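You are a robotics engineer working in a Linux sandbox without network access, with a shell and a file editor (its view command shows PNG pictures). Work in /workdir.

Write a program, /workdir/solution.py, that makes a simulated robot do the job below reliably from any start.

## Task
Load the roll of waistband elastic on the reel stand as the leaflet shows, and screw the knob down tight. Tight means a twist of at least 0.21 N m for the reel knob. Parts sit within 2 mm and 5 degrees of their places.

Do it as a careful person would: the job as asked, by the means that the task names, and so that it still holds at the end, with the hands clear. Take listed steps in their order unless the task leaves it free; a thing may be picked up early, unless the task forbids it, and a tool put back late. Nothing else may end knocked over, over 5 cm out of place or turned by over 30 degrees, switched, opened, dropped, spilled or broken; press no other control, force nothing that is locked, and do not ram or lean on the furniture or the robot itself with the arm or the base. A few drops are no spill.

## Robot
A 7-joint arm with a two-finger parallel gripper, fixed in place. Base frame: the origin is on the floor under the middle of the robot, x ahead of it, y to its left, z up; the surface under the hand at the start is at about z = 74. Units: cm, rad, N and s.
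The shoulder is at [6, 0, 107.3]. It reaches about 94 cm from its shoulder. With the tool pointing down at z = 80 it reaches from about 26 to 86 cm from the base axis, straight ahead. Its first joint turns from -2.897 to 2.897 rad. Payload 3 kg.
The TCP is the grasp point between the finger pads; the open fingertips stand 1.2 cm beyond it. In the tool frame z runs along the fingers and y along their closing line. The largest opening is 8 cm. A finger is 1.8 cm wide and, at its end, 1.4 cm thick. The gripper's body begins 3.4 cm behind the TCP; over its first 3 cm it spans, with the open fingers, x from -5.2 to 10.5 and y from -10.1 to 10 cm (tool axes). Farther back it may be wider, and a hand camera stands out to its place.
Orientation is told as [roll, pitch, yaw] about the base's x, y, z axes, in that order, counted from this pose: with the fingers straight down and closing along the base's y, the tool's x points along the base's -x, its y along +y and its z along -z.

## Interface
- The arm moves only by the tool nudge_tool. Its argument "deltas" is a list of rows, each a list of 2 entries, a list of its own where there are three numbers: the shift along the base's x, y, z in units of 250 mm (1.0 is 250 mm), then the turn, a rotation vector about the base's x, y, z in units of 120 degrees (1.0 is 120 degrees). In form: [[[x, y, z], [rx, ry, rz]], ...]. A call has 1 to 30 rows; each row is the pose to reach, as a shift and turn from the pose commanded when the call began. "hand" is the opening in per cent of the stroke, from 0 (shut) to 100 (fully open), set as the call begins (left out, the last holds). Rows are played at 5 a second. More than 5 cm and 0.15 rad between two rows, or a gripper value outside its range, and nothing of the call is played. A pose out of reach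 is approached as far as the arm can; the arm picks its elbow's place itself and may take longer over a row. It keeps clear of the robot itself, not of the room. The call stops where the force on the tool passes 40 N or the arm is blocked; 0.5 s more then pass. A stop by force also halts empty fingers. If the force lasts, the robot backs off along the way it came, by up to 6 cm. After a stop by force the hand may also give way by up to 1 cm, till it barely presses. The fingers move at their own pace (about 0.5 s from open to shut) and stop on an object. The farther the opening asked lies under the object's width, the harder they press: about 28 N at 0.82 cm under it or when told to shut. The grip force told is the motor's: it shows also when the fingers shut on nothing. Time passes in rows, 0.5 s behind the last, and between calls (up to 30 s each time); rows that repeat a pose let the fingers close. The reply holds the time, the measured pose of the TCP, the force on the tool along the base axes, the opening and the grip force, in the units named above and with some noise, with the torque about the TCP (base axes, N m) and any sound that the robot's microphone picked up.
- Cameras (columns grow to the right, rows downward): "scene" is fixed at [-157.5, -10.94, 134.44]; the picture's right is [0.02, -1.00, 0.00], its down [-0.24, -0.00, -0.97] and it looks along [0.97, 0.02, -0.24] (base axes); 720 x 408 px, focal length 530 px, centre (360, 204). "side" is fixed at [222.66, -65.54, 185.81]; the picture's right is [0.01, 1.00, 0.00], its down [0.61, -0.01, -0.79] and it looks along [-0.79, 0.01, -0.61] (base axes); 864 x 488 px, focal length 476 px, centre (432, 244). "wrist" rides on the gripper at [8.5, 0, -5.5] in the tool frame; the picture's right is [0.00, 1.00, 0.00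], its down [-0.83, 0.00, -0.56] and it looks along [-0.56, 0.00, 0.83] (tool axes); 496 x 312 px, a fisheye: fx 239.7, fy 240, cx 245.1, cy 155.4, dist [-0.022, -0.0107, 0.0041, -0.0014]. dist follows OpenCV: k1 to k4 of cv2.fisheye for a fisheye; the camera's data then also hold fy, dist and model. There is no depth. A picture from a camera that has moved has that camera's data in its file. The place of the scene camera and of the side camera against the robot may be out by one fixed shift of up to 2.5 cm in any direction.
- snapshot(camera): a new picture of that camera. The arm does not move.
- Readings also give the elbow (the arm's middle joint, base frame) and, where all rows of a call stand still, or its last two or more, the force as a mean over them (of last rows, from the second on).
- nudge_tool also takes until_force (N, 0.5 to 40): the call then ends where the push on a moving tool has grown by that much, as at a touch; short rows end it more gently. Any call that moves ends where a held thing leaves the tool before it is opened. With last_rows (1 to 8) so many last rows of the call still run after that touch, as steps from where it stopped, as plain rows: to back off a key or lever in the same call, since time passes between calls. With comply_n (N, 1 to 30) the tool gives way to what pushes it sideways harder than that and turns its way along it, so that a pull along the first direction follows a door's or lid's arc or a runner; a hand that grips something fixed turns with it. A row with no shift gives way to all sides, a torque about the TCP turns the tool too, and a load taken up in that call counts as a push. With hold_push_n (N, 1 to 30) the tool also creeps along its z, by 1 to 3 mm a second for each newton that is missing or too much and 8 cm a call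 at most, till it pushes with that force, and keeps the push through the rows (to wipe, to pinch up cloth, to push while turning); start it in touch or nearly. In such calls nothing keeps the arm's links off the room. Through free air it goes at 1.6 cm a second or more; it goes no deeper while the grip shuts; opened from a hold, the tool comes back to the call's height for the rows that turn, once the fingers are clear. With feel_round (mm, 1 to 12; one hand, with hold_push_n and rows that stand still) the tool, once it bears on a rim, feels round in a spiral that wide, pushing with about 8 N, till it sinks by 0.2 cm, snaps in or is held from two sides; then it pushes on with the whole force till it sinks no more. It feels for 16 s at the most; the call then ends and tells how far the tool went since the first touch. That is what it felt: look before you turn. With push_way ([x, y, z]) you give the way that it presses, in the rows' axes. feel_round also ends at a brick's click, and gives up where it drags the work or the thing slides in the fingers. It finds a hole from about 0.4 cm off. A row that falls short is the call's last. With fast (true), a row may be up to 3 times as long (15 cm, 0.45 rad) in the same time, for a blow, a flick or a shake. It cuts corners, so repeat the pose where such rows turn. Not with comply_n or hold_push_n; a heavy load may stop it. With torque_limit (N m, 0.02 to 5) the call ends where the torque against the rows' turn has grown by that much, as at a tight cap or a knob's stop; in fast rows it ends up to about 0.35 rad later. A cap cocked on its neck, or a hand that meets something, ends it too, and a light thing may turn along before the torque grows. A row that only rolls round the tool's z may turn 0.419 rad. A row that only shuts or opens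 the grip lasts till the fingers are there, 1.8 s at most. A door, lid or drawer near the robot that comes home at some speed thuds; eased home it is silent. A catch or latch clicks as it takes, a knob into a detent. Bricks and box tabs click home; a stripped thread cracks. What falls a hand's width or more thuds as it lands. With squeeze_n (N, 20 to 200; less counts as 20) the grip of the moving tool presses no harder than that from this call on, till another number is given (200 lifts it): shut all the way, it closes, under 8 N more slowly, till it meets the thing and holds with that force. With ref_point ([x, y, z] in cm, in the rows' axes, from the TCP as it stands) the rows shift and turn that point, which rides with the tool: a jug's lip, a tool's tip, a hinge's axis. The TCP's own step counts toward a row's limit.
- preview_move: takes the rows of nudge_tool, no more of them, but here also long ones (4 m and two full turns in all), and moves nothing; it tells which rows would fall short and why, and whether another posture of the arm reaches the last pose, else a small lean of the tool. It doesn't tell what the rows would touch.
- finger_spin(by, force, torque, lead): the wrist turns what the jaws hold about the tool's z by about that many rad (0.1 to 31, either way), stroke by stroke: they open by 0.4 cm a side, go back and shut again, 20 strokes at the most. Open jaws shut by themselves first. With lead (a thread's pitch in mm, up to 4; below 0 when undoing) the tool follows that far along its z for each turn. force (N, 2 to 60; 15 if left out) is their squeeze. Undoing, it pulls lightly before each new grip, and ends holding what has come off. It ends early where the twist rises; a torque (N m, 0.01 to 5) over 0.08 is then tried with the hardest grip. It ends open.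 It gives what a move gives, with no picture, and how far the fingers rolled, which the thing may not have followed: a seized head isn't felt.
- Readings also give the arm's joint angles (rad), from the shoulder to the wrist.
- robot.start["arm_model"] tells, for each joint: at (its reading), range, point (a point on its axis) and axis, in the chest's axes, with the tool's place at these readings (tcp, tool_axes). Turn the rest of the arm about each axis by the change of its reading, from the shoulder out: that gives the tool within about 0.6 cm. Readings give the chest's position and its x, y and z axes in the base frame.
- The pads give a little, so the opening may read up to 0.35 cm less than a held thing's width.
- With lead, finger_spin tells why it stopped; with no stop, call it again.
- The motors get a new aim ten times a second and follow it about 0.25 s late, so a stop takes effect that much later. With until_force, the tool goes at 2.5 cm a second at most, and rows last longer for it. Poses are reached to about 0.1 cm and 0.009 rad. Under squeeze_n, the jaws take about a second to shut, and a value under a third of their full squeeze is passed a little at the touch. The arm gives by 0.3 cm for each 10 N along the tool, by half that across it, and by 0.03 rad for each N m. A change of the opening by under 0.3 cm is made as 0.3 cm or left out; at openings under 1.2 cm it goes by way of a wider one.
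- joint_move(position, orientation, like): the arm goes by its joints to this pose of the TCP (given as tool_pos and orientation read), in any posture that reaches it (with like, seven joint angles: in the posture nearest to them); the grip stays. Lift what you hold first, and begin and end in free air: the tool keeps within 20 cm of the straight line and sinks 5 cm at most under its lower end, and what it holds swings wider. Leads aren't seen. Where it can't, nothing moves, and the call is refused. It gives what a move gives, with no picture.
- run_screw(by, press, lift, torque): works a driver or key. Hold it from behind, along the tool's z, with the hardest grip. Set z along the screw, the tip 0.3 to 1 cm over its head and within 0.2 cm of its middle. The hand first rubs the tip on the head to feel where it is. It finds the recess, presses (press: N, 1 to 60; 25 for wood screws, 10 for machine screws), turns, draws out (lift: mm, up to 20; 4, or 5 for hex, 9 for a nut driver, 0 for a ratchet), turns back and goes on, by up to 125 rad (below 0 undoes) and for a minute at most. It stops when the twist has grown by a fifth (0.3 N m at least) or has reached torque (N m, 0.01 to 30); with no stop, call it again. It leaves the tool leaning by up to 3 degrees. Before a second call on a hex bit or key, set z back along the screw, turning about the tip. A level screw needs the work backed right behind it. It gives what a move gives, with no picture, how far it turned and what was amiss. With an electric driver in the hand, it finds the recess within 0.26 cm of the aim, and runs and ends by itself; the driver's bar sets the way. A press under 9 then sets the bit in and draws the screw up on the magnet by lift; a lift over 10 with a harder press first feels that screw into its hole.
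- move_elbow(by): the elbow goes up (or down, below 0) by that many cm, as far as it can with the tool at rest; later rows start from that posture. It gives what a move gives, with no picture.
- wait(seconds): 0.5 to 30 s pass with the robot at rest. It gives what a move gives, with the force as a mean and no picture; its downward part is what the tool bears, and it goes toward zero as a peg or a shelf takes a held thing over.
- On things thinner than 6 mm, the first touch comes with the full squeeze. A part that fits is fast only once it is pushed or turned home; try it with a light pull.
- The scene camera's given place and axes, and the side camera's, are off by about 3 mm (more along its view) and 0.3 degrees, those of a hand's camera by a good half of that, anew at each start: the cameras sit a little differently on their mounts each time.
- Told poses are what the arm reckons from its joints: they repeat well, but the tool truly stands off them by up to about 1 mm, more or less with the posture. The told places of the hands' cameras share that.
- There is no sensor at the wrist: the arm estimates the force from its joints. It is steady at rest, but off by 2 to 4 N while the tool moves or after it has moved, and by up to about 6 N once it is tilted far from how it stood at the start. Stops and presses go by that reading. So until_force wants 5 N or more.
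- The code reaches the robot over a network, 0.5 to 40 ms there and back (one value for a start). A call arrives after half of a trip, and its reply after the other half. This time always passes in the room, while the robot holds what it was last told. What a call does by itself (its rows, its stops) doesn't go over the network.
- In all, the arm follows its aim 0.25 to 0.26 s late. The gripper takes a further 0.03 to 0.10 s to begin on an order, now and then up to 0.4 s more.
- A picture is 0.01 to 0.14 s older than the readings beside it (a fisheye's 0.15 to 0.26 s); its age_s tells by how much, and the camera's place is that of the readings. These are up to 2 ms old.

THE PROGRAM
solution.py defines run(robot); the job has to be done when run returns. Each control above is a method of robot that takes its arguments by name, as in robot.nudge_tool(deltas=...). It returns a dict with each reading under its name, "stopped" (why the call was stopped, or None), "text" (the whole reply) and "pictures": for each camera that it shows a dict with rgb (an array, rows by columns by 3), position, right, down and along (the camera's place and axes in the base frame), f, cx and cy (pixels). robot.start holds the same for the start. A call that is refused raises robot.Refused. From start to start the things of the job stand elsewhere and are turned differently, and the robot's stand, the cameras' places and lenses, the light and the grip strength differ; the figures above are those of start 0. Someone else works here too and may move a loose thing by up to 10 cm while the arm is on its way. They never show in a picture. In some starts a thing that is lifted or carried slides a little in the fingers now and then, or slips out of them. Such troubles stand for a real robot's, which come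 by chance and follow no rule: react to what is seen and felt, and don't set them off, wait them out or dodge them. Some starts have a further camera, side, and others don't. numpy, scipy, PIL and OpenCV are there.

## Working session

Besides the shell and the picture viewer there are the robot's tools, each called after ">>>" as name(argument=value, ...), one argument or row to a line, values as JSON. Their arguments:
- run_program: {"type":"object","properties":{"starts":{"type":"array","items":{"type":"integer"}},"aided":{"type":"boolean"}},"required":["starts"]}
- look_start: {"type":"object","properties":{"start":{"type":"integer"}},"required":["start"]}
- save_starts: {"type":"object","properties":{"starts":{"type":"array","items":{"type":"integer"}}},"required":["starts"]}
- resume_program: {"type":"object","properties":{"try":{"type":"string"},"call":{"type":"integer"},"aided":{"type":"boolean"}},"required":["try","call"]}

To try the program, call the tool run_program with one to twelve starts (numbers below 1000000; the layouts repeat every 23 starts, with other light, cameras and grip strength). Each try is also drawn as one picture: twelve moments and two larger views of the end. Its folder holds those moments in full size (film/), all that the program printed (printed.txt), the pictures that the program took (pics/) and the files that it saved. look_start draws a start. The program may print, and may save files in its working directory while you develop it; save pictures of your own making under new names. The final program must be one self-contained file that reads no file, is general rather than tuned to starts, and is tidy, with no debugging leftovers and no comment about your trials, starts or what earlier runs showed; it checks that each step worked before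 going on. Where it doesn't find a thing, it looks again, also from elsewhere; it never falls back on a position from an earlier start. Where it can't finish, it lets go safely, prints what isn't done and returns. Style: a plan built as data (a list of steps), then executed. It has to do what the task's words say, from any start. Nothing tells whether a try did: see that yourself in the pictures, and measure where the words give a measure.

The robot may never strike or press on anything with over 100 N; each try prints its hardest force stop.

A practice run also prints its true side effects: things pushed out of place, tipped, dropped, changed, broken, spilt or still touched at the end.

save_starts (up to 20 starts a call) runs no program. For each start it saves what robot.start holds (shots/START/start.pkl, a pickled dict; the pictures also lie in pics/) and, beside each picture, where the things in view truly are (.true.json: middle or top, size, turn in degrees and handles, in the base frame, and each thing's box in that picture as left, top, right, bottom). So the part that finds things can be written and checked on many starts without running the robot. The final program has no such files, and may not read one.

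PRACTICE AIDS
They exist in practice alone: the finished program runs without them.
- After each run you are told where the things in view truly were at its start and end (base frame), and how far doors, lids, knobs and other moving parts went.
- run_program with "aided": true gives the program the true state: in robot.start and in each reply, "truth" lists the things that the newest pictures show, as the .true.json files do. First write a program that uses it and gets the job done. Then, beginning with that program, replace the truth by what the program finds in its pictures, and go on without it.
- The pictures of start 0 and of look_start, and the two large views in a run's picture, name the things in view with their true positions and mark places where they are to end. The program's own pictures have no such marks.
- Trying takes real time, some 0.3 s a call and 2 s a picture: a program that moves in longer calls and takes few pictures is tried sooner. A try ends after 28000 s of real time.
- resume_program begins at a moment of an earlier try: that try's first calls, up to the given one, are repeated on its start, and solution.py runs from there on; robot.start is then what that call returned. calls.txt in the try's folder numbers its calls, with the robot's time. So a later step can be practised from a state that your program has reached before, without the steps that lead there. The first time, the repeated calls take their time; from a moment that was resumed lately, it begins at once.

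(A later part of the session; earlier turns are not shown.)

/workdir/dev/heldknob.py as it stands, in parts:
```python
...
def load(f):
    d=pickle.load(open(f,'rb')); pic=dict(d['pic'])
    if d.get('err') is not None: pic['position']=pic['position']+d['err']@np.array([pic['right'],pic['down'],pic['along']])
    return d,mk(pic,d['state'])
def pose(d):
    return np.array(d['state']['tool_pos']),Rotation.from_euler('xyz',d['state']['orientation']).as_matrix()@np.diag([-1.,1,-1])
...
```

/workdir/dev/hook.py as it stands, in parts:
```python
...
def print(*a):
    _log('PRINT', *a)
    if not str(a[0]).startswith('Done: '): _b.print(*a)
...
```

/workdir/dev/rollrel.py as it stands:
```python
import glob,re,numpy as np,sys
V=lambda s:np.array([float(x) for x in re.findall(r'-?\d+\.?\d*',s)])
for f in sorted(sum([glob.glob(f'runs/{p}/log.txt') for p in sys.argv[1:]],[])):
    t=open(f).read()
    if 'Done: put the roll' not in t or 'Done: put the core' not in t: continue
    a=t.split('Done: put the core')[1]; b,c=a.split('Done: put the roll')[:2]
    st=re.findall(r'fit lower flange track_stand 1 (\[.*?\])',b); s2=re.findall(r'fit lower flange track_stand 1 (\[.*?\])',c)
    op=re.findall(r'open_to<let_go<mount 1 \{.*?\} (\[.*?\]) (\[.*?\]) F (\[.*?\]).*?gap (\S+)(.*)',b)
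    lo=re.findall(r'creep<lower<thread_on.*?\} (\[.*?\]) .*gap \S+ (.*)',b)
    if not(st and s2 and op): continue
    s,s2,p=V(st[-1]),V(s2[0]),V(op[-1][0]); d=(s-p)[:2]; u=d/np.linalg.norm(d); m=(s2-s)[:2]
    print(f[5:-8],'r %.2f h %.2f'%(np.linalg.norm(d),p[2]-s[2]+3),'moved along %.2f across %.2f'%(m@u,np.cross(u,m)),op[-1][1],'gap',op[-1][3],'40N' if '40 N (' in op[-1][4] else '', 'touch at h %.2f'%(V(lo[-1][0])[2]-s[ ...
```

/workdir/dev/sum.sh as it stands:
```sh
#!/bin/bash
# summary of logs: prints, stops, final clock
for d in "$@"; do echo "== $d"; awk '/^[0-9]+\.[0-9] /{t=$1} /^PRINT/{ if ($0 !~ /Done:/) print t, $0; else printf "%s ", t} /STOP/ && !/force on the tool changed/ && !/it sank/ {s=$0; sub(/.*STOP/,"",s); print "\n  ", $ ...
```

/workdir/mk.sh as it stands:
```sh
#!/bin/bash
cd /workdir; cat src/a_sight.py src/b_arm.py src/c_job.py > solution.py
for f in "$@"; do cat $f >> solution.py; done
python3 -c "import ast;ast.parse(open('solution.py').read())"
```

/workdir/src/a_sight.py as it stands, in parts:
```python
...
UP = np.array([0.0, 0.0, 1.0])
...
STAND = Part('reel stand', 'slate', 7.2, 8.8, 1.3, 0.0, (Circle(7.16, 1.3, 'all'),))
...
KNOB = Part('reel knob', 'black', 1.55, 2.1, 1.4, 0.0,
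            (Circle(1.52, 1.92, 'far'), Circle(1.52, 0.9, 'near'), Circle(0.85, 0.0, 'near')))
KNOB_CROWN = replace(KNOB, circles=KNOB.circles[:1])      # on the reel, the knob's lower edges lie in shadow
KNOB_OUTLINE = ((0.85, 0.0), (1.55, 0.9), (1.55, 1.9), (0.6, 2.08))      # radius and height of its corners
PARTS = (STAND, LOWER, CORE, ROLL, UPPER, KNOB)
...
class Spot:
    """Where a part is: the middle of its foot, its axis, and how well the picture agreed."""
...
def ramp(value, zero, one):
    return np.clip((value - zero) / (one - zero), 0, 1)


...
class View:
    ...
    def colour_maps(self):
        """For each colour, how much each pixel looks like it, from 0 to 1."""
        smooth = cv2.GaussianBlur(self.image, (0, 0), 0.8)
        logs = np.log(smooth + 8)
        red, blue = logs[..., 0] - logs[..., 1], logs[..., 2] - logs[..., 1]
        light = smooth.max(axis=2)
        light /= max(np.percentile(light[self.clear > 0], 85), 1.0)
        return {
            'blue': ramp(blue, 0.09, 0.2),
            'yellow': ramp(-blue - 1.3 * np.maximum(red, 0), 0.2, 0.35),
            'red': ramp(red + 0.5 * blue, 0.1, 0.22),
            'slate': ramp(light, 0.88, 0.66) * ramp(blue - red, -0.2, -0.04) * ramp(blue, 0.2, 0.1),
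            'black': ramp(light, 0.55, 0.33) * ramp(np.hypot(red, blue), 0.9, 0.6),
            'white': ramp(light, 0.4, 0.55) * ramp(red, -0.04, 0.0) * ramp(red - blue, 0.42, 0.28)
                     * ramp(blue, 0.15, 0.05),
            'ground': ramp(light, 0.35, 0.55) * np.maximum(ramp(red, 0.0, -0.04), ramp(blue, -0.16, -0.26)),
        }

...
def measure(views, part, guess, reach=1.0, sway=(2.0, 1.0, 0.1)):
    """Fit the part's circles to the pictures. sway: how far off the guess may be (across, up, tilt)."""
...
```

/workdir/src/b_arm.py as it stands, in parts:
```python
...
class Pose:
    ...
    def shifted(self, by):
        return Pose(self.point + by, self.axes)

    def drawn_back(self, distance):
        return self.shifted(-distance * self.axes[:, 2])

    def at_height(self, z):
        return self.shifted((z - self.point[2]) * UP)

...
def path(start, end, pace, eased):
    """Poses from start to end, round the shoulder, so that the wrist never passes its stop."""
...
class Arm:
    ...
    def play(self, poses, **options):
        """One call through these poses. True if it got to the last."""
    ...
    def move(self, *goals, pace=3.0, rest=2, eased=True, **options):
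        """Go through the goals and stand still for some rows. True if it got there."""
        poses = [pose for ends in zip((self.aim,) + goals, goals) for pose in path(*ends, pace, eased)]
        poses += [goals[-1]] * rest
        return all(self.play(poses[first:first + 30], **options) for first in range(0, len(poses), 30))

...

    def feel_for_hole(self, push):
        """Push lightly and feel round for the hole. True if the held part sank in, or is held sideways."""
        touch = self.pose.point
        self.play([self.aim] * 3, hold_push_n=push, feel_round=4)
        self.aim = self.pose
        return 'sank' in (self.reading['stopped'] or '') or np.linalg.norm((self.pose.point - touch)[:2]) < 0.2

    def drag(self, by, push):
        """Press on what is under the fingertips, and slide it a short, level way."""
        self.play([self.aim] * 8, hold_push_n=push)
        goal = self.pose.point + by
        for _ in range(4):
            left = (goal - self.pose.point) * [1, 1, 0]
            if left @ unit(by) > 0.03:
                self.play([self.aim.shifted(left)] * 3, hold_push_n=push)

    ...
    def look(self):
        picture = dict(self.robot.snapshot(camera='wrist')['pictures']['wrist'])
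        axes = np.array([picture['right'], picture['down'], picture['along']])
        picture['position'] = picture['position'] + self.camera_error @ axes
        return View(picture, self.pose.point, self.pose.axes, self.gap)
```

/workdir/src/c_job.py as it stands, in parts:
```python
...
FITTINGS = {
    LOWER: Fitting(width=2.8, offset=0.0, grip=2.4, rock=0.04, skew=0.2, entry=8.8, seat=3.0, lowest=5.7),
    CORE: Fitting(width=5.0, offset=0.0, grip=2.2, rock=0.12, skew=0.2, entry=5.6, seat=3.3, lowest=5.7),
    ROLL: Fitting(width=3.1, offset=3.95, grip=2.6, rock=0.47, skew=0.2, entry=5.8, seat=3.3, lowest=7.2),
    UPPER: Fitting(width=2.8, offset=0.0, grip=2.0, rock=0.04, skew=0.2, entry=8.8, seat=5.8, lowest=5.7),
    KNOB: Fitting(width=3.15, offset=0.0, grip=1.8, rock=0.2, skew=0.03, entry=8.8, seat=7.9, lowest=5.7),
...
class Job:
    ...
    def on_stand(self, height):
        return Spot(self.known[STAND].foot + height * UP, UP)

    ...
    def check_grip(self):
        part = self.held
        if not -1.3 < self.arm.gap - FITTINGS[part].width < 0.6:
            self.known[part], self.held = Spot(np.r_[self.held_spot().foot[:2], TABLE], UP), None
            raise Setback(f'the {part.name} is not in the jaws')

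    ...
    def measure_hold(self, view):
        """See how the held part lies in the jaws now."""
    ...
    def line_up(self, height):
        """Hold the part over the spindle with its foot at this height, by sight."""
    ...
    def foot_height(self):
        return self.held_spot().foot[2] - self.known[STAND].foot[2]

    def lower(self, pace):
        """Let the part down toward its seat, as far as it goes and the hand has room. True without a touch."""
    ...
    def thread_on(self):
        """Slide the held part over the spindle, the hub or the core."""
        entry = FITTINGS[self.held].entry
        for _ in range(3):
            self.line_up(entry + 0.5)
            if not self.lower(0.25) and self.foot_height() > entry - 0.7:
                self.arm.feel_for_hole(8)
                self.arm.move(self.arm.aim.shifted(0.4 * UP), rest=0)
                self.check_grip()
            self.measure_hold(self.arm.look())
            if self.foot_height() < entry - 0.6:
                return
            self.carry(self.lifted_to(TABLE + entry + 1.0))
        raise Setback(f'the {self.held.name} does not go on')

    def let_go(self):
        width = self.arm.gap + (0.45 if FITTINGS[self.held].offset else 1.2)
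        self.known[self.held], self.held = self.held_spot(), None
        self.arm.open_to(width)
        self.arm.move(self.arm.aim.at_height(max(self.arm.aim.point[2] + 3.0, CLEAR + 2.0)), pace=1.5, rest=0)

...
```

```bash
cd /workdir && python3 - <<'E'
import re
a=open('src/a_sight.py').read()
a=a.replace("""KNOB_OUTLINE =""","""KNOB_HELD = replace(KNOB, colour='dark')                  # over the reel, it takes on the flange's colour
KNOB_OUTLINE =""",1)
a=a.replace("""            'white': ramp(light, 0.4""","""            'dark': ramp(light, 0.75, 0.35),
            'white': ramp(light, 0.4""",1)
open('src/a_sight.py','w').write(a)

b=open('src/b_arm.py').read()
b=b.replace('''    def feel_for_hole(self, push):''','''    def press(self, push):
        """Go along the fingers until the hand bears on something with this force."""
        self.play([self.aim] * 8, hold_push_n=push)
        self.aim = self.pose

    def feel_for_hole(self, push):''',1)
b=b.replace('''        self.play([self.aim] * 8, hold_push_n=push)
        goal = self.pose.point + by''','''        self.press(push)
        goal = self.pose.point + by''',1)
open('src/b_arm.py','w').write(b)

c=open('src/c_job.py').read()
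c=c.replace("entry=5.8, seat=3.3, lowest=7.2)","entry=5.8, seat=3.3, lowest=7.7)",1)
c=c.replace('''        part = self.held
        sway = (0.03, 0.3, 0.003) if part is KNOB else (0.5, 0.5, 0.1)
''','''        part, sway = (KNOB_HELD, (0.03, 0.3, 0.003)) if self.held is KNOB else (self.held, (0.5, 0.5, 0.1))
''',1)
c=c.replace('''        entry = FITTINGS[self.held].entry
        for _ in range(3):
            self.line_up(entry + 0.5)
            if not self.lower(0.25) and self.foot_height() > entry - 0.7:
                self.arm.feel_for_hole(8)
                self.arm.move(self.arm.aim.shifted(0.4 * UP), rest=0)
                self.check_grip()
            self.measure_hold(self.arm.look())
            if self.foot_height() < entry - 0.6:
                return
''','''        entry, lowest = FITTINGS[self.held].entry, self.on_stand(FITTINGS[self.held].lowest).foot[2]
        for _ in range(3):
            self.line_up(entry + 0.5)
            if not self.lower(0.25) and self.foot_height() > entry - 0.6:
                self.arm.press(7)
                if self.foot_height() > entry - 0.7:
                    self.arm.feel_for_hole(8)
                self.arm.move(self.arm.aim.at_height(max(self.arm.aim.point[2] + 0.4, lowest)), rest=0)
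                self.check_grip()
            self.measure_hold(self.arm.look())
            if self.foot_height() < entry - 0.4:
                return
''',1)
c=c.replace("(0.45 if FITTINGS[self.held].offset else 1.2)","(0.38 if FITTINGS[self.held].offset else 1.2)",1)
open('src/c_job.py','w').write(c)
E
cat > /tmp/t.py <<'E'
import sys; sys.path.insert(0,'/workdir/dev')
from heldknob import *
for f in sorted(glob.glob('/workdir/runs/017*/snap_*.pkl')+glob.glob('/workdir/runs/022*/snap_*.pkl')):
    d=pickle.load(open(f,'rb'))
    if d.get('held')!='reel knob' or 'line_up' not in d['who']: continue
    d,v=load(f); p,R=pose(d); out=[]
    for dz in (0,.4,.7,1.0):
        g=Spot(p-(1.8-dz)*UP,UP)
        s=max((measure([v],KNOB_HELD,g,r,(0.03,.3,.003)) for r in (.3,1.)),key=lambda s:s.quality)
        out+=[s.quality,(s.foot-p)[2]+1.8]
    print(f[14:-4],np.round(out,2))
E
python3 /tmp/t.py | awk 'NR%3==1 || /1013/'
```

```text
017_start1000/snap_042 [ 0.99 -0.03  0.99 -0.02  0.99 -0.02  0.99 -0.02]
017_start1001/snap_040 [ 0.9  -0.1   0.9  -0.09  0.89 -0.09  0.89 -0.09]
017_start1002/snap_044 [ 0.67 -0.06  0.67 -0.05  0.66 -0.05  0.65 -0.05]
017_start1003/snap_041 [0.9  0.03 0.9  0.03 0.9  0.03 0.9  0.03]
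017_start1005/snap_038 [0.75 0.01 0.75 0.01 0.75 0.01 0.28 1.15]
022_start1006/snap_043 [0.82 0.03 0.81 0.03 0.8  0.03 0.8  0.03]
022_start1007/snap_041 [ 0.92 -0.03  0.92 -0.03  0.92 -0.03  0.92 -0.03]
022_start1009/snap_039 [1.   0.02 1.   0.02 1.   0.02 1.   0.02]
022_start1010/snap_046 [0.93 0.08 0.93 0.08 0.93 0.08 0.93 0.08]
022_start1011/snap_048 [0.91 0.12 0.91 0.12 0.91 0.12 0.91 0.13]
022_start1012/snap_040 [0.91 0.13 0.91 0.13 0.91 0.14 0.91 0.14]
022_start1013/snap_043 [ 0.59 -0.05  0.59 -0.04  0.25  0.86  0.24  0.87]
022_start1013/snap_053 [0.58 0.05 0.57 0.06 0.28 0.89 0.28 0.89]
022_start1013/snap_063 [0.6  0.02 0.61 0.02 0.27 0.89 0.28 0.9 ]
022_start1013/snap_064 [0.67 0.06 0.67 0.06 0.67 0.07 0.26 1.29]
022_start1014/snap_042 [ 0.92 -0.03  0.92 -0.03  0.92 -0.03  0.92 -0.03]
022_start1016/snap_044 [ 0.98 -0.03  0.98 -0.02  0.98 -0.02  0.98 -0.02]
022_start1017/snap_041 [0.85 0.08 0.85 0.08 0.85 0.08 0.84 0.08]
```

```bash
cd /workdir && awk '/Done: put the core/{p=1} /Done: centre the roll/{p=0} p' runs/022_start1010/log.txt | grep -v "fit reel knob" | awk '!/fit/ || $0 !~ /q 0\.[0-4]/' | cut -c1-190 | sed -n '10,70p'
```

```text
snap 22 look<look<confirm
   fit elastic roll confirm 1 [ 71.4  -44.27  74.8 ] tilt [-0.15  0.01] q 0.89 moved [-0.01 -0.    0.01] 
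   fit elastic roll confirm 3 [ 71.41 -44.27  74.79] tilt [-0.18 -0.05] q 0.96 moved [-0. -0.  0.] 
87.1 shut<pick<mount 3 {'hand': 0} [68.18, -42.11, 77.37] [0.0, 0.004, -2.162] F [-0.6, 0.6, 1.2] Mz 0.0 gap 3.04  
91.6 carry<bring_over_stand<mount 20 {} [56.05, -24.59, 86.82] [-0.002, 0.002, -2.024] F [-0.3, -0.2, -1.6] Mz 0.08 gap 3.02  
snap 23 look<line_up<thread_on
   fit elastic roll <genexpr> 1 [ 59.52 -26.02  83.61] tilt [-0.33  0.96] q 0.68 moved [-0.07  0.3  -0.62] 
   fit lower flange track_stand 1 [ 59.63 -26.32  77.01] tilt [-0.    0.01] q 0.94 moved [ 0.06 -0.02 -0.  ] 
93.1 carry<line_up<thread_on 5 {} [56.23, -24.94, 83.55] [-0.014, 0.014, -2.031] F [0.1, -0.4, 1.1] Mz 0.08 gap 0.0 STOP stopped in row 5: the held thing left the tool; the commanded pose is
PRINT Trying again: the elastic roll is not in the jaws.
94.0 open_to<free_hand<carry_out 1 {'hand': 6.25} [56.22, -24.94, 83.56] [-0.014, 0.014, -2.031] F [-0.3, -0.6, 0.8] Mz 0.08 gap 0.4  
94.9 free_hand<carry_out<<module> 2 {} [56.16, -25.01, 87.54] [-0.013, 0.014, -2.032] F [-0.3, -0.7, 0.3] Mz -0.03 gap 0.4  
96.2 travel<go_over<close_look 4 {'hand': 100} [59.65, -26.3, 88.79] [-0.004, 0.002, -2.031] F [-1.3, -1.5, -0.4] Mz 0.04 gap 8.0  
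snap 24 look<look<close_look
   fit elastic roll sight 1 [ 59.85 -27.09  79.44] tilt [  2.95 -21.7 ] q 0.92 moved [-0.12 -0.14 -0.36] 
   fit elastic roll sight 1 [ 59.85 -27.1   79.44] tilt [  2.95 -21.69] q 0.92 moved [0.03 0.29 0.54] 
101.7 travel<pick<mount 20 {'hand': 56.25} [57.53, -32.49, 85.01] [0.255, 0.29, -0.691] F [-1.4, 1.1, 0.0] Mz 0.01 gap 4.5  
snap 25 look<look<confirm
   fit elastic roll confirm 1 [ 59.78 -27.1   79.49] tilt [  3.34 -22.32] q 0.99 moved [-0.08 -0.01  0.05] 
   fit elastic roll confirm 2 [ 59.83 -27.11  79.42] tilt [  3.05 -21.81] q 0.93 moved [-0.02 -0.02 -0.02] 
105.1 creep<pick<mount 14 {'until_force': 7} [57.27, -30.85, 80.91] [0.255, 0.29, -0.691] F [-2.1, 0.6, -0.4] Mz 0.08 gap 4.5  
snap 26 look<look<confirm
   fit elastic roll confirm 1 [ 59.8  -27.15  79.47] tilt [  3.   -22.29] q 0.87 moved [-0.03 -0.03  0.05] 
   fit elastic roll confirm 3 [ 59.83 -27.12  79.44] tilt [  2.83 -22.01] q 0.90 moved [ 0.   -0.01  0.02] 
106.6 shut<pick<mount 3 {'hand': 0} [57.27, -30.86, 80.87] [0.255, 0.288, -0.693] F [-1.3, 0.6, 0.2] Mz 0.1 gap 3.04  
109.3 carry<bring_over_stand<mount 11 {} [57.06, -29.26, 86.95] [0.002, -0.01, -0.715] F [-0.5, 0.1, -0.7] Mz 0.13 gap 3.04  
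snap 27 look<line_up<thread_on
   fit elastic roll <genexpr> 1 [ 59.64 -26.26  84.39] tilt [-0.97 -1.  ] q 0.89 moved [-0.04  0.03  0.01] 
   fit elastic roll <genexpr> 1 [ 59.41 -26.14  84.4 ] tilt [-2.13  0.03] q 0.72 moved [-0.27  0.16  0.03] 
   fit lower flange track_stand 1 [ 59.6  -26.32  77.01] tilt [-0.02 -0.02] q 0.99 moved [-0.04  0.   -0.  ] 
110.8 carry<line_up<thread_on 4 {} [57.05, -29.29, 82.9] [-0.019, -0.007, -0.716] F [-0.2, 0.8, -0.6] Mz 0.07 gap 3.04  
snap 28 look<line_up<thread_on
   fit elastic roll <genexpr> 1 [ 59.63 -26.35  80.27] tilt [-0.09 -0.11] q 0.81 moved [ 0.04 -0.01  0.01] 
   fit elastic roll <genexpr> 1 [ 59.53 -26.3   80.24] tilt [-2.62  1.12] q 0.69 moved [-0.06  0.04 -0.02] 
   fit lower flange track_stand 1 [ 59.64 -26.34  77.01] tilt [-0.03 -0.02] q 0.98 moved [ 0.05 -0.03 -0.  ] 
112.5 creep<lower<thread_on 8 {'until_force': 7} [57.07, -29.35, 82.32] [-0.019, -0.007, -0.716] F [-0.5, 0.3, 0.4] Mz 0.1 gap 3.04 STOP stopped in row 6: the force on the tool changed by as
130.3 feel_for_hole<thread_on<mount 3 {'hold_push_n': 8, 'feel_round': 4} [56.98, -29.48, 80.97] [0.016, -0.016, -0.7] F [-0.8, 2.2, 6.9] Mz 0.16 gap 3.02  {'the tool went since the first to
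131.0 thread_on<mount<carry_out 1 {} [56.89, -29.44, 80.99] [0.009, -0.016, -0.701] F [2.2, 0.7, 0.8] Mz 0.07 gap 3.02  
snap 29 look<thread_on<mount
   fit elastic roll <genexpr> 1 [ 59.52 -26.39  78.45] tilt [-1.64 -0.9 ] q 0.84 moved [ 0.04  0.03 -0.01] 
   fit elastic roll <genexpr> 1 [ 59.53 -26.39  78.45] tilt [-1.64 -0.9 ] q 0.83 moved [ 0.04  0.03 -0.02] 
132.3 open_to<let_go<mount 1 {'hand': 43.38} [56.8, -29.43, 81.01] [0.009, -0.009, -0.705] F [-2.1, 0.2, 1.9] Mz 0.05 gap 3.42  
134.0 let_go<mount<carry_out 6 {} [56.81, -29.49, 88.84] [0.005, -0.01, -0.705] F [-0.3, -0.8, -0.7] Mz -0.04 gap 3.42  
135.3 travel<go_over<is_home 4 {'hand': 100} [59.56, -26.35, 88.75] [-0.007, 0.0, -0.721] F [1.1, 0.2, 0.7] Mz -0.02 gap 8.0  
snap 30 look<look<is_home
   fit elastic roll is_home 1 [ 59.56 -26.27  77.36] tilt [-0.34 -0.42] q 0.98 moved [-0.08  0.07  0.05] 
PRINT Done: put the roll over the core.
136.9 travel<go_over<centre_roll 5 {'hand': 100} [59.56, -26.37, 88.8] [-0.007, 0.0, -0.463] F [-1.3, 1.0, 0.7] Mz 0.09 gap 8.0  
snap 31 look<look<centre_roll
   fit elastic roll centre_roll 1 [ 59.57 -26.28  77.32] tilt [-0.02  0.01] q 0.97 moved [-0.07  0.06  0.  ] 
   fit lower flange track_stand 1 [ 59.64 -26.21  77.01] tilt [-0.01  0.  ] q 0.95 moved [-0.    0.13 -0.  ] 
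```

```bash
cd /workdir && python3 - <<'E'
b=open('src/b_arm.py').read()
b=b.replace('''    def feel_for_hole(self, push):''','''    def ease_off(self, height):
        """Take the push off, and rise to this height if the hand is lower."""
        self.play([self.aim.drawn_back(0.4)] * 2)
        self.aim = self.pose
        if self.aim.point[2] < height:
            self.move(self.aim.at_height(height), rest=1)

    def feel_for_hole(self, push):''',1)
open('src/b_arm.py','w').write(b)
c=open('src/c_job.py').read()
c=c.replace('''        entry, lowest = FITTINGS[self.held].entry, self.on_stand(FITTINGS[self.held].lowest).foot[2]
''','''        entry = FITTINGS[self.held].entry
''',1)
c=c.replace('''                self.arm.move(self.arm.aim.at_height(max(self.arm.aim.point[2] + 0.4, lowest)), rest=0)
''','''                self.arm.ease_off(self.known[STAND].foot[2] + FITTINGS[self.held].lowest)
''',1)
open('src/c_job.py','w').write(c)
E
./mk.sh dev/hook.py
```

```text
(no output)
```

>>> run_program(
  starts=[1018,1019,1020,1021,1022,1023,1024,1025,1026,1027,1028,1029],
)

```text
start 1018: the program ran to its end; ended at 369 s after 144 calls; force stops 0; side effects: none; picture: runs/024_start1018/film.png
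truly, at the start (base frame, cm): reel stand middle [30.0, 67.7, 78.4], turned -11.0 degrees; lower flange middle [9.5, 59.5, 76.1], turned 0.0 degrees; reel core middle [46.0, 59.7, 76.0], turned -49.0 degrees; elastic roll middle [57.0, 71.6, 76.0], turned 168.0 degrees; upper flange middle [9.5, 75.5, 75.8], turned 0.0 degrees; reel knob middle [54.0, 58.5, 75.8], turned 0.0 degrees
truly, at the end (base frame, cm): reel stand middle [30.0, 67.7, 78.4], turned -11.0 degrees; lower flange middle [30.0, 67.7, 78.3], turned -15.0 degrees; reel core middle [30.0, 67.7, 78.5], turned -34.0 degrees; elastic roll middle [30.0, 67.7, 78.5], turned -180.0 degrees; upper flange middle [30.0, 67.7, 80.8], turned -16.0 degrees; reel knob middle [30.0, 67.7, 82.9], turned -5.0 degrees; flange board middle [9.5, 67.5, 74.4], turned 0.0 degrees; elastic board middle [49.5, 66.0, 74.4], turned 0.0 degrees
truly, parts that move: pink gift box right side turns from 90 (shut) to 0 (open) degrees: 0 at the start, 0 to 0 on the way, 0 at the end; pink gift box right lid wing turns from 90 (shut) to 0 (open) degrees: 0 at the start, 0 to 0 on the way, 0 at the end
Trying again: the reel core is no longer where it was.
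Trying again: the upper flange is not in the jaws.

start 1019: the program ran to its end; ended at 377 s after 151 calls; force stops 0; side effects: none; picture: runs/024_start1019/film.png
truly, at the start (base frame, cm): reel stand middle [27.8, 64.9, 78.4], turned 1.0 degrees; lower flange middle [9.1, 56.7, 76.1], turned 172.0 degrees; reel core middle [43.5, 60.6, 76.0], turned -71.0 degrees; elastic roll middle [57.2, 71.9, 76.0], turned 171.0 degrees; upper flange middle [9.5, 75.5, 75.8], turned 0.0 degrees; reel knob middle [51.8, 60.9, 75.8], turned 63.0 degrees; flange board middle [9.5, 67.5, 74.4], turned 0.0 degrees
truly, at the end (base frame, cm): reel stand middle [27.8, 65.0, 78.4], turned 1.0 degrees; lower flange middle [27.8, 65.0, 78.3], turned 149.0 degrees; reel core middle [27.8, 64.9, 78.5], turned -64.0 degrees; elastic roll middle [27.8, 64.9, 78.5], turned -171.0 degrees; upper flange middle [27.9, 64.9, 80.8], turned -16.0 degrees; reel knob middle [27.8, 65.0, 82.9], turned 58.0 degrees; flange board middle [9.5, 67.5, 74.4], turned 0.0 degrees; elastic board middle [49.8, 66.5, 74.4], turned -4.0 degrees
Trying again: the elastic roll is not in the jaws.
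Trying again: the reel knob is not in the jaws.

start 1020: the program ran to its end; ended at 347 s after 127 calls; force stops 0; side effects: none; picture: runs/024_start1020/film.png
truly, at the start (base frame, cm): reel stand middle [62.8, -34.9, 78.4], turned -82.0 degrees; lower flange middle [54.5, -14.5, 76.1], turned -90.0 degrees; reel core middle [53.3, -51.4, 76.0], turned -92.0 degrees; elastic roll middle [64.0, -62.5, 76.0], turned -162.0 degrees; upper flange middle [70.5, -14.5, 75.8], turned -90.0 degrees; reel knob middle [53.0, -59.4, 75.8], turned -92.0 degrees
truly, at the end (base frame, cm): reel stand middle [62.8, -34.9, 78.4], turned -82.0 degrees; lower flange middle [62.8, -34.9, 78.3], turned -105.0 degrees; reel core middle [62.8, -35.0, 78.5], turned -75.0 degrees; elastic roll middle [62.8, -35.0, 78.5], turned -147.0 degrees; upper flange middle [62.8, -34.9, 80.8], turned -109.0 degrees; reel knob middle [62.8, -34.9, 82.9], turned -142.0 degrees; flange board middle [62.5, -14.5, 74.4], turned -90.0 degrees; elastic board middle [60.7, -55.2, 74.4], turned -92.0 degrees; leaflet middle [89.5, -34.5, 87.3], turned -90.0 degrees
Trying again: the reel knob is no longer where it was.

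start 1021: the program ran to its end; ended at 335 s after 118 calls; force stops 0; side effects: none; picture: runs/024_start1021/film.png
truly, at the start (base frame, cm): reel stand middle [24.0, 61.3, 78.4], turned -168.0 degrees; lower flange middle [-2.2, 56.2, 76.1], turned 68.0 degrees; reel core middle [40.8, 60.4, 76.0], turned -4.0 degrees; elastic roll middle [53.1, 73.3, 76.0], turned -6.0 degrees; upper flange middle [4.5, 75.5, 75.8], turned 0.0 degrees; reel knob middle [40.7, 68.1, 75.8], turned -10.0 degrees; flange board middle [4.5, 67.5, 74.4], turned 0.0 degrees
truly, at the end (base frame, cm): reel stand middle [24.0, 61.3, 78.4], turned -168.0 degrees; lower flange middle [24.0, 61.3, 78.3], turned 44.0 degrees; reel core middle [23.9, 61.2, 78.5], turned 10.0 degrees; elastic roll middle [24.0, 61.3, 78.5], turned 10.0 degrees; upper flange middle [23.9, 61.3, 80.8], turned -18.0 degrees; reel knob middle [24.0, 61.3, 82.9], turned -18.0 degrees; flange board middle [4.5, 67.5, 74.4], turned 0.0 degrees; elastic board middle [44.8, 67.7, 74.4], turned -4.0 degrees

start 1022: the program ran to its end; ended at 25 s after 21 calls; force stops 0; side effects: none; picture: runs/024_start1022/film.png
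truly, at the start (base frame, cm): reel stand middle [23.4, 74.8, 78.4], turned -10.0 degrees; lower flange middle [2.5, 61.8, 76.1], turned 145.0 degrees; reel core middle [38.6, 63.4, 76.0], turned 165.0 degrees; elastic roll middle [50.6, 74.5, 76.0], turned -27.0 degrees; upper flange middle [3.5, 80.5, 75.8], turned 1.0 degrees; reel knob middle [49.0, 63.5, 75.8], turned 0.0 degrees
truly, at the end (base frame, cm): reel stand middle [23.4, 74.8, 78.4], turned -10.0 degrees; lower flange middle [2.5, 61.8, 76.1], turned 145.0 degrees; reel core middle [38.6, 63.4, 76.0], turned 165.0 degrees; elastic roll middle [50.6, 74.5, 76.0], turned -27.0 degrees; upper flange middle [3.5, 80.5, 75.8], turned 1.0 degrees; reel knob middle [49.0, 63.5, 75.8], turned 0.0 degrees; flange board middle [3.6, 72.5, 74.4], turned 1.0 degrees
Trying again: the arm was stopped on its way.
Trying again: the arm was stopped on its way.
Trying again: the arm was stopped on its way.
Trying again: the arm was stopped on its way.
Trying again: the arm was stopped on its way.
Trying again: the arm was stopped on its way.
Trying again: the arm was stopped on its way.
Trying again: the arm was stopped on its way.
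Stopped: too many setbacks. Not done: find the parts; check the hand camera; measure the stand; put the lower flange on the spindle; put the core over its hub; put the roll over the core; centre the roll; put the upper flange on; screw the knob down tight; take the hand clear and check the reel.

start 1023: the program ran to its end; ended at 349 s after 118 calls; force stops 0; side effects: none; picture: runs/024_start1023/film.png
truly, at the start (base frame, cm): reel stand middle [64.1, -35.9, 78.4], turned -92.0 degrees; lower flange middle [51.5, -7.1, 76.1], turned -151.0 degrees; reel core middle [53.5, -51.0, 76.0], turned -90.0 degrees; elastic roll middle [72.5, -58.0, 76.0], turned -85.0 degrees; upper flange middle [70.5, -12.8, 75.8], turned -90.0 degrees; reel knob middle [53.6, -57.5, 75.8], turned 78.0 degrees
truly, at the end (base frame, cm): reel stand middle [64.1, -35.9, 78.4], turned -92.0 degrees; lower flange middle [64.1, -35.9, 78.3], turned -169.0 degrees; reel core middle [64.0, -35.9, 78.5], turned -75.0 degrees; elastic roll middle [64.0, -35.9, 78.5], turned -76.0 degrees; upper flange middle [64.1, -35.8, 80.8], turned -107.0 degrees; reel knob middle [64.1, -35.9, 82.9], turned 67.0 degrees; flange board middle [62.5, -12.8, 74.4], turned -90.0 degrees; elastic board middle [61.0, -54.5, 74.4], turned -90.0 degrees; leaflet middle [89.5, -34.5, 87.3], turned -90.0 degrees

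start 1024: the program ran to its end; ended at 369 s after 127 calls; force stops 2, the hardest at 40 N; side effects: none; picture: runs/024_start1024/film.png
truly, at the start (base frame, cm): reel stand middle [62.5, -28.5, 78.4], turned -83.0 degrees; lower flange middle [53.1, -1.4, 76.1], turned -80.0 degrees; reel core middle [53.2, -43.1, 76.0], turned 79.0 degrees; elastic roll middle [68.4, -57.3, 76.0], turned 97.0 degrees; upper flange middle [70.5, -9.5, 75.8], turned -90.0 degrees; reel knob middle [56.7, -53.3, 75.8], turned -54.0 degrees; flange board middle [62.5, -9.5, 74.4], turned -90.0 degrees
truly, at the end (base frame, cm): reel stand middle [62.0, -28.6, 78.4], turned -85.0 degrees; lower flange middle [62.0, -28.6, 78.3], turned -107.0 degrees; reel core middle [61.9, -28.5, 78.5], turned 97.0 degrees; elastic roll middle [62.0, -28.5, 78.5], turned 114.0 degrees; upper flange middle [61.9, -28.6, 80.8], turned -111.0 degrees; reel knob middle [62.0, -28.6, 82.9], turned -73.0 degrees; flange board middle [62.5, -9.5, 74.4], turned -90.0 degrees; elastic board middle [61.0, -49.5, 74.4], turned -90.0 degrees; leaflet middle [89.5, -29.5, 87.3], turned -90.0 degrees

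start 1025: the program ran to its end; ended at 341 s after 118 calls; force stops 0; side effects: none; picture: runs/024_start1025/film.png
truly, at the start (base frame, cm): reel stand middle [64.8, -40.4, 78.4], turned -168.0 degrees; lower flange middle [54.5, -19.5, 76.1], turned -90.0 degrees; reel core middle [53.8, -55.6, 76.0], turned -90.0 degrees; elastic roll middle [70.4, -61.1, 76.0], turned -58.0 degrees; upper flange middle [70.5, -19.5, 75.8], turned -90.0 degrees; reel knob middle [55.3, -63.7, 75.8], turned -53.0 degrees
truly, at the end (base frame, cm): reel stand middle [64.8, -40.4, 78.4], turned -168.0 degrees; lower flange middle [64.7, -40.4, 78.3], turned -103.0 degrees; reel core middle [64.7, -40.4, 78.5], turned -79.0 degrees; elastic roll middle [64.7, -40.4, 78.5], turned -50.0 degrees; upper flange middle [64.7, -40.4, 80.8], turned -108.0 degrees; reel knob middle [64.8, -40.4, 82.9], turned -59.0 degrees; flange board middle [62.5, -19.5, 74.4], turned -90.0 degrees; elastic board middle [61.3, -59.2, 74.4], turned -90.0 degrees; leaflet middle [89.5, -39.5, 87.3], turned -90.0 degrees

start 1026: the program ran to its end; ended at 337 s after 121 calls; force stops 0; side effects: none; picture: runs/024_start1026/film.png
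truly, at the start (base frame, cm): reel stand middle [62.6, -39.1, 78.4], turned -102.0 degrees; lower flange middle [50.8, -20.7, 76.1], turned -171.0 degrees; reel core middle [53.5, -56.0, 76.0], turned -90.0 degrees; elastic roll middle [71.4, -56.1, 76.0], turned 82.0 degrees; upper flange middle [70.5, -19.5, 75.8], turned -90.0 degrees; reel knob middle [53.5, -64.0, 75.8], turned -90.0 degrees; flange board middle [62.5, -19.5, 74.4], turned -90.0 degrees
truly, at the end (base frame, cm): reel stand middle [62.6, -39.1, 78.4], turned -102.0 degrees; lower flange middle [62.6, -39.1, 78.3], turned 179.0 degrees; reel core middle [62.6, -39.1, 78.5], turned -75.0 degrees; elastic roll middle [62.6, -39.2, 78.5], turned 88.0 degrees; upper flange middle [62.5, -39.1, 80.8], turned -108.0 degrees; reel knob middle [62.6, -39.1, 82.9], turned -98.0 degrees; flange board middle [62.5, -19.5, 74.4], turned -90.0 degrees; elastic board middle [61.0, -59.5, 74.4], turned -90.0 degrees; leaflet middle [89.5, -39.5, 87.3], turned -90.0 degrees

start 1027: the program ran to its end; ended at 346 s after 123 calls; force stops 0; side effects: none; picture: runs/024_start1027/film.png
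truly, at the start (base frame, cm): reel stand middle [58.4, -32.7, 78.4], turned -89.0 degrees; lower flange middle [51.6, -5.5, 76.0], turned -24.0 degrees; reel core middle [56.3, -49.8, 76.0], turned -98.0 degrees; elastic roll middle [67.1, -61.7, 76.0], turned -133.0 degrees; upper flange middle [70.5, -11.5, 75.8], turned -5.0 degrees; reel knob middle [63.5, -47.5, 75.8], turned -129.0 degrees
truly, at the end (base frame, cm): reel stand middle [58.3, -32.8, 78.4], turned -91.0 degrees; lower flange middle [58.3, -32.7, 78.3], turned -52.0 degrees; reel core middle [58.3, -32.7, 78.5], turned -85.0 degrees; elastic roll middle [58.3, -32.7, 78.5], turned -128.0 degrees; upper flange middle [58.3, -32.7, 80.8], turned -28.0 degrees; reel knob middle [58.3, -32.8, 82.9], turned -164.0 degrees; flange board middle [62.5, -14.5, 74.4], turned -90.0 degrees; elastic board middle [63.2, -54.3, 74.4], turned -98.0 degrees; leaflet middle [89.5, -34.5, 87.3], turned -90.0 degrees

start 1028: the program ran to its end; ended at 333 s after 120 calls; force stops 0; side effects: none; picture: runs/024_start1028/film.png
truly, at the start (base frame, cm): reel stand middle [63.9, -20.2, 78.4], turned 168.0 degrees; lower flange middle [50.8, 8.6, 76.1], turned -70.0 degrees; reel core middle [54.6, -36.8, 76.0], turned 0.0 degrees; elastic roll middle [69.1, -47.4, 76.0], turned 51.0 degrees; upper flange middle [71.0, -1.5, 75.8], turned 93.0 degrees; reel knob middle [53.5, -44.0, 75.8], turned -90.0 degrees; elastic board middle [61.0, -39.5, 74.4], turned -90.0 degrees
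truly, at the end (base frame, cm): reel stand middle [63.5, -20.2, 78.4], turned 166.0 degrees; lower flange middle [63.5, -20.2, 78.3], turned -98.0 degrees; reel core middle [63.5, -20.3, 78.5], turned 21.0 degrees; elastic roll middle [63.4, -20.3, 78.5], turned 68.0 degrees; upper flange middle [63.5, -20.2, 80.8], turned 73.0 degrees; reel knob middle [63.5, -20.2, 82.9], turned -90.0 degrees; flange board middle [62.5, 0.5, 74.4], turned -90.0 degrees; elastic board middle [61.0, -39.5, 74.4], turned -90.0 degrees; leaflet middle [89.5, -19.5, 87.3], turned -90.0 degrees

start 1029: the program ran to its end; ended at 374 s after 125 calls; force stops 0; side effects: none; picture: runs/024_start1029/film.png
truly, at the start (base frame, cm): reel stand middle [61.3, -29.7, 78.4], turned -150.0 degrees; lower flange middle [51.3, -3.6, 76.1], turned -167.0 degrees; reel core middle [53.5, -46.0, 76.0], turned -90.0 degrees; elastic roll middle [65.5, -54.6, 76.0], turned -78.0 degrees; upper flange middle [70.5, -9.5, 75.8], turned -90.0 degrees; reel knob middle [53.5, -54.0, 75.8], turned -90.0 degrees
truly, at the end (base frame, cm): reel stand middle [61.2, -29.8, 78.4], turned -152.0 degrees; lower flange middle [61.3, -29.8, 78.3], turned 168.0 degrees; reel core middle [61.2, -29.8, 78.5], turned -78.0 degrees; elastic roll middle [61.3, -29.9, 78.5], turned -68.0 degrees; upper flange middle [61.3, -29.8, 80.8], turned -112.0 degrees; reel knob middle [61.2, -29.8, 82.9], turned -104.0 degrees; flange board middle [62.5, -9.5, 74.4], turned -90.0 degrees; elastic board middle [61.0, -49.5, 74.4], turned -90.0 degrees; leaflet middle [89.5, -29.5, 87.3], turned -90.0 degrees
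```

```bash
cd /workdir; head -8 runs/024_start1022/log.txt | cut -c1-700; echo; dev/sum.sh runs/024_start10{18,19,20,24,28} | cut -c1-200; python3 dev/rollrel.py '024*' 2>/dev/null
```

```text
6.3 travel<look_over<survey 26 {'hand': 100} [-22.72, 39.67, 111.96] [-0.002, 0.002, 2.199] F [1.1, -1.0, 2.0] Mz 0.05 gap 8.0  
snap 0 look<look<look_over
   fit reel stand sight 1 [23.36 74.84 73.84] tilt [-0.1   0.39] q 0.91 moved [ 0.51  0.49 -0.16] 
   fit lower flange sight 1 [ 2.52 61.83 74.52] tilt [-0.53 -0.  ] q 1.00 moved [0.25 0.22 0.12] 
   fit lower flange sight 1 [-43.42   6.97  74.46] tilt [0.27 0.16] q 0.46 moved [ 0.31 -0.14  0.06] 
   fit elastic roll sight 1 [ 7.64 91.26 74.43] tilt [-0.16 -0.45] q 0.52 moved [ 0.23 -0.69  0.03] 
   fit elastic roll sight 1 [18.35 73.04 74.27] tilt [ 0.04 -0.01] q 0.45 moved [-1.07 -1.16 -0.13] 
   fit elastic roll sight 1 [-1.45 69.79 74.27] tilt [-0.03  0.05] q 0.30 moved [-0.36 -1.66 -0.13] 

== runs/024_start1018
3.8 19.6 23.7 49.1 53.7 PRINT Trying again: the reel core is no longer where it was.
78.8 107.2 121.7 
   132.0 carry<bring_over_stand<mount STOP  stopped in row 4: the held thing left the tool; the commanded pose is
132.0 PRINT Trying again: the upper flange is not in the jaws.
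155.4 
   362.1 screw<fasten<carry_out STOP  the twist at the wrist rose to the torque asked for {'fingers rolled'
362.9 369.1 
== runs/024_start1019
4.3 19.7 23.7 49.5 71.8 
   85.5 carry<bring_over_stand<mount STOP  stopped in row 5: the held thing left the tool; the commanded pose is
85.5 PRINT Trying again: the elastic roll is not in the jaws.
116.2 120.5 142.3 
   153.0 carry<bring_over_stand<start_knob STOP  stopped in row 5: the held thing left the tool; the commanded pose is
153.0 PRINT Trying again: the reel knob is not in the jaws.

   369.8 screw<fasten<carry_out STOP  the twist at the wrist rose to the torque asked for {'fingers rolled'
370.6 376.6 
== runs/024_start1020
3.0 19.1 23.1 48.1 72.4 100.6 105.0 126.8 131.5 PRINT Trying again: the reel knob is no longer where it was.

   340.2 screw<fasten<carry_out STOP  the twist at the wrist rose to the torque asked for {'fingers rolled'
340.9 346.6 
== runs/024_start1024
7.3 23.3 27.8 53.8 77.4 
   103.9 feel_for_hole<thread_on<mount STOP  stopped in row 3: the force on the tool passed its limit at 40 N (the

   105.6 open_to<let_go<mount STOP  stopped in row 1: the force on the tool passed its limit at 40 N (the
108.4 112.8 134.7 
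   360.4 screw<fasten<carry_out STOP  the twist at the wrist rose to the torque asked for {'stops so far': 
361.1 369.2 
== runs/024_start1028
6.5 22.8 27.5 55.0 77.9 103.2 107.6 130.9 
   327.0 screw<fasten<carry_out STOP  the twist at the wrist rose to the torque asked for {'fingers rolled'
327.7 333.4 
024_start1018 r 4.32 h 7.64 moved along 0.01 across 0.10 [0.258, 0.005, -0.342] gap 3.6  
024_start1019 r 3.78 h 7.92 moved along 0.11 across 0.03 [0.213, 0.0, -0.319] gap 3.57  touch at h 8.21
024_start1020 r 4.04 h 7.69 moved along 0.04 across 0.04 [0.107, 0.014, -2.12] gap 3.5  touch at h 8.31
024_start1021 r 4.07 h 7.73 moved along 0.02 across 0.02 [0.211, 0.003, -0.284] gap 3.64  
024_start1023 r 4.18 h 7.70 moved along 0.00 across 0.01 [0.274, 0.011, -2.128] gap 3.7  
024_start1024 r 3.82 h 7.85 moved along 0.07 across -0.02 [-0.007, 0.003, -2.04] gap 3.43 40N touch at h 8.43
024_start1025 r 4.27 h 7.78 moved along 0.05 across 0.01 [0.307, -0.077, -1.925] gap 3.74  
024_start1026 r 3.87 h 7.66 moved along 0.04 across -0.01 [0.161, 0.005, -2.173] gap 3.46  touch at h 7.90
024_start1027 r 4.21 h 7.73 moved along 0.05 across 0.04 [0.197, -0.002, -2.126] gap 3.6  
024_start1028 r 4.12 h 7.74 moved along 0.02 across -0.02 [0.003, 0.004, -1.906] gap 3.46  
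024_start1029 r 4.01 h 7.72 moved along 0.12 across -0.03 [-0.009, -0.003, -2.063] gap 3.38  
```

View /workdir/runs/024_start1022/film.png

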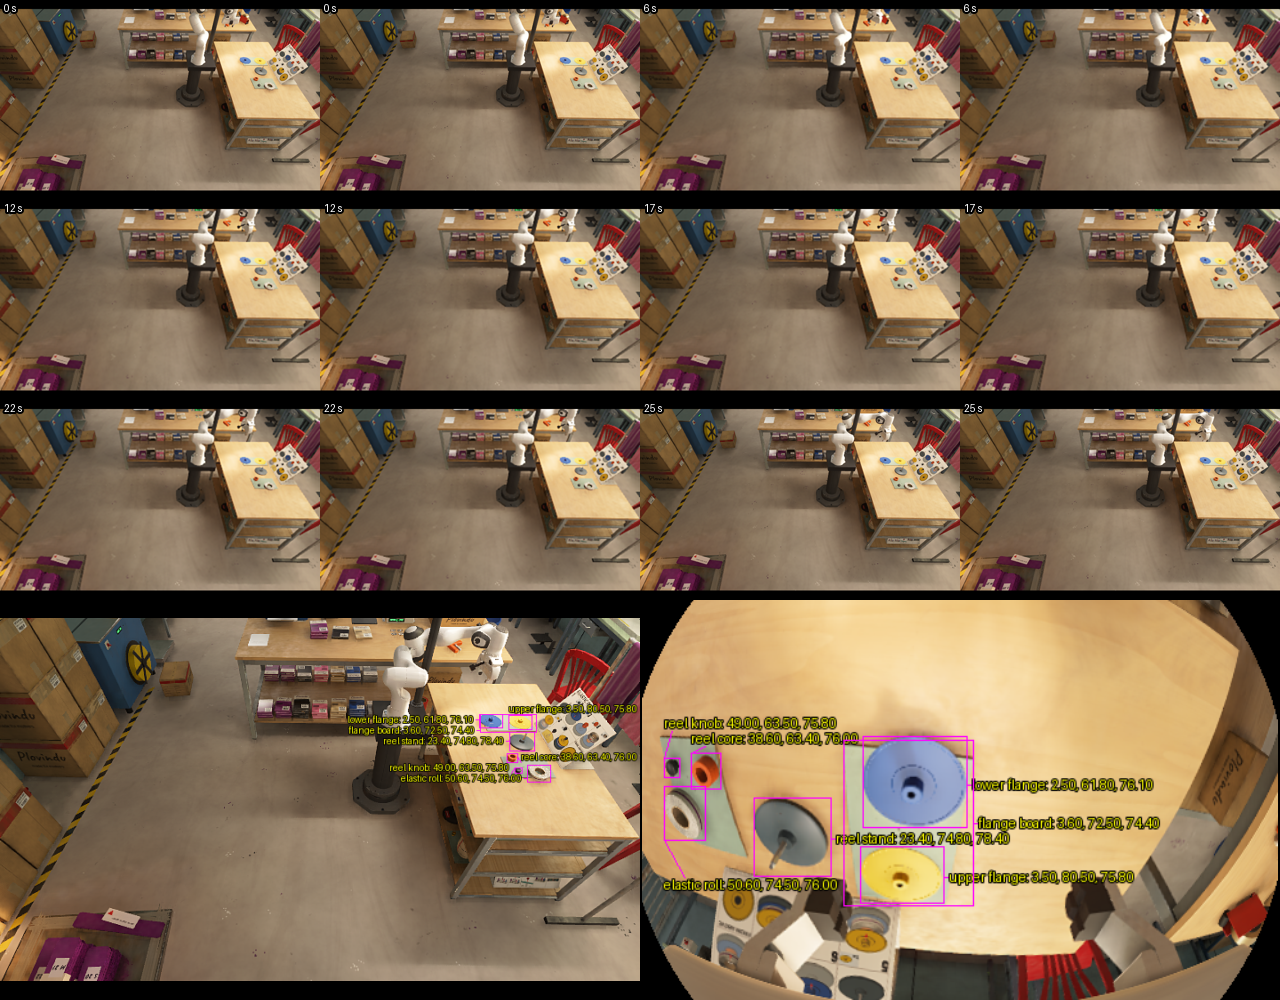

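```bash
cd /workdir && grep -v "fit \|PRINT" runs/024_start1022/log.txt | cut -c1-900 | head -8; awk '/Done: put the core/{p=1} /Done: put the roll/{p=0} p' runs/024_start1024/log.txt | grep -v "fit reel knob" | tail -22 | cut -c1-260
```

```text
6.3 travel<look_over<survey 26 {'hand': 100} [-22.72, 39.67, 111.96] [-0.002, 0.002, 2.199] F [1.1, -1.0, 2.0] Mz 0.05 gap 8.0  
snap 0 look<look<look_over
10.6 travel<look_over<survey 16 {'hand': 100} [-1.45, 48.37, 111.98] [0.005, 0.003, 1.723] F [1.4, 0.1, 0.2] Mz -0.07 gap 8.0  {'out of reach, approached as far as the arm can': "row 8 (row 8: the arm would meet the robot's body; short by 2.2 cm and 0.052 rad)"}
11.3 open_to<free_hand<carry_out 1 {'hand': 100.0} [-1.49, 48.34, 111.97] [0.003, 0.003, 1.724] F [1.1, 0.0, 0.1] Mz -0.06 gap 8.0  
12.0 travel<look_over<survey 9 {'hand': 100} [-1.37, 48.36, 111.99] [0.003, 0.003, 1.724] F [1.1, -1.3, 0.7] Mz -0.04 gap 8.0  {'out of reach, approached as far as the arm can': "row 1 (row 1: the arm would meet the robot's body; short by 0.9 cm and 0.017 rad)"}
12.7 open_to<free_hand<carry_out 1 {'hand': 100.0} [-1.38, 48.36, 111.99] [0.003, 0.003, 1.724] F [1.1, -1.3, 0.7] Mz -0.04 gap 8.0  
13.5 travel<look_over<survey 9 {'hand': 100} [-1.38, 48.36, 111.99] [0.003, 0.003, 1.724] F [1.1, -1.5, 0.6] Mz -0.04 gap 8.0  {'out of reach, approached as far as the arm can': "row 1 (row 1: the arm would meet the robot's body; short by 1.0 cm and 0.017 rad)"}
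14.2 open_to<free_hand<carry_out 1 {'hand': 100.0} [-1.38, 48.36, 111.99] [0.003, 0.003, 1.724] F [1.0, -1.3, 0.6] Mz -0.03 gap 8.0  
94.3 carry<bring_over_stand<mount 23 {} [58.93, -26.76, 87.18] [0.004, -0.002, -2.04] F [0.2, -0.8, -2.6] Mz -0.01 gap 3.04  
snap 25 look<line_up<thread_on
   fit elastic roll <genexpr> 1 [ 62.37 -28.56  84.4 ] tilt [ 0.62 -0.17] q 0.86 moved [-0.1  -0.01  0.09] 
   fit elastic roll <genexpr> 1 [ 62.43 -28.3   84.41] tilt [1.27 1.38] q 0.65 moved [-0.04  0.24  0.1 ] 
   fit lower flange track_stand 1 [ 62.42 -28.49  77.04] tilt [-0.01  0.01] q 0.96 moved [-0.03  0.05 -0.  ] 
96.0 carry<line_up<thread_on 5 {} [58.91, -26.72, 83.08] [0.017, -0.002, -2.04] F [-0.7, 1.1, -1.1] Mz 0.12 gap 3.0  
snap 26 look<line_up<thread_on
   fit elastic roll <genexpr> 1 [ 62.39 -28.47  80.33] tilt [-0.1   0.08] q 0.81 moved [ 0.01  0.06 -0.02] 
   fit elastic roll <genexpr> 1 [ 62.28 -28.2   80.53] tilt [ 1.01 -0.3 ] q 0.72 moved [-0.11  0.33  0.18] 
   fit lower flange track_stand 1 [ 62.42 -28.46  77.04] tilt [-0.02  0.02] q 0.95 moved [-0.    0.02 -0.  ] 
97.9 creep<lower<thread_on 7 {'until_force': 7} [58.91, -26.73, 82.47] [0.026, 0.0, -2.042] F [-2.0, -0.7, 0.4] Mz -0.14 gap 3.0 STOP stopped in row 6: the force on the tool changed by as much as was asked; the commanded pose now lies on the row's line, as far
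100.0 press<thread_on<mount 8 {'hold_push_n': 7} [58.93, -26.76, 82.42] [0.03, 0.0, -2.033] F [0.1, -1.8, 4.3] Mz -0.03 gap 3.0  
103.9 feel_for_hole<thread_on<mount 3 {'hold_push_n': 8, 'feel_round': 4} [59.03, -26.69, 81.56] [-0.007, 0.003, -2.04] F [0.3, 1.2, -1.2] Mz -0.04 gap 3.0 STOP stopped in row 3: the force on the tool passed its limit at 40 N (the readings are from after the s
104.8 ease_off<thread_on<mount 2 {} [59.07, -26.71, 81.9] [-0.008, 0.003, -2.04] F [1.0, -0.8, -1.3] Mz -0.13 gap 3.0  {'stops so far': '1, the hardest at 40 N'}
snap 27 look<thread_on<mount
   fit elastic roll <genexpr> 1 [ 62.48 -28.47  79.09] tilt [ 1.03 -0.56] q 0.85 moved [-0.01 -0.05  0.03] 
   fit elastic roll <genexpr> 1 [ 62.48 -28.47  79.09] tilt [ 1.03 -0.56] q 0.85 moved [-0.01 -0.05  0.03] 
105.6 open_to<let_go<mount 1 {'hand': 42.25} [59.04, -26.69, 81.89] [-0.007, 0.003, -2.04] F [0.9, -0.5, -0.8] Mz -0.05 gap 3.43 STOP stopped in row 1: the force on the tool passed its limit at 40 N (the readings are from after the stop); the commanded pose is
107.1 let_go<mount<carry_out 5 {} [58.98, -26.63, 88.83] [-0.008, 0.003, -2.04] F [0.6, -0.4, -0.3] Mz -0.08 gap 3.71  {'stops so far': '2, the hardest at 40 N'}
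108.4 travel<go_over<is_home 4 {'hand': 100} [62.42, -28.4, 88.78] [0.0, -0.002, -2.04] F [-0.6, -0.6, -1.8] Mz -0.12 gap 8.0  {'stops so far': '2, the hardest at 40 N'}
snap 28 look<look<is_home
   fit elastic roll is_home 1 [ 62.51 -28.36  77.37] tilt [-0.23 -0.16] q 0.95 moved [0.09 0.1  0.02] 
```

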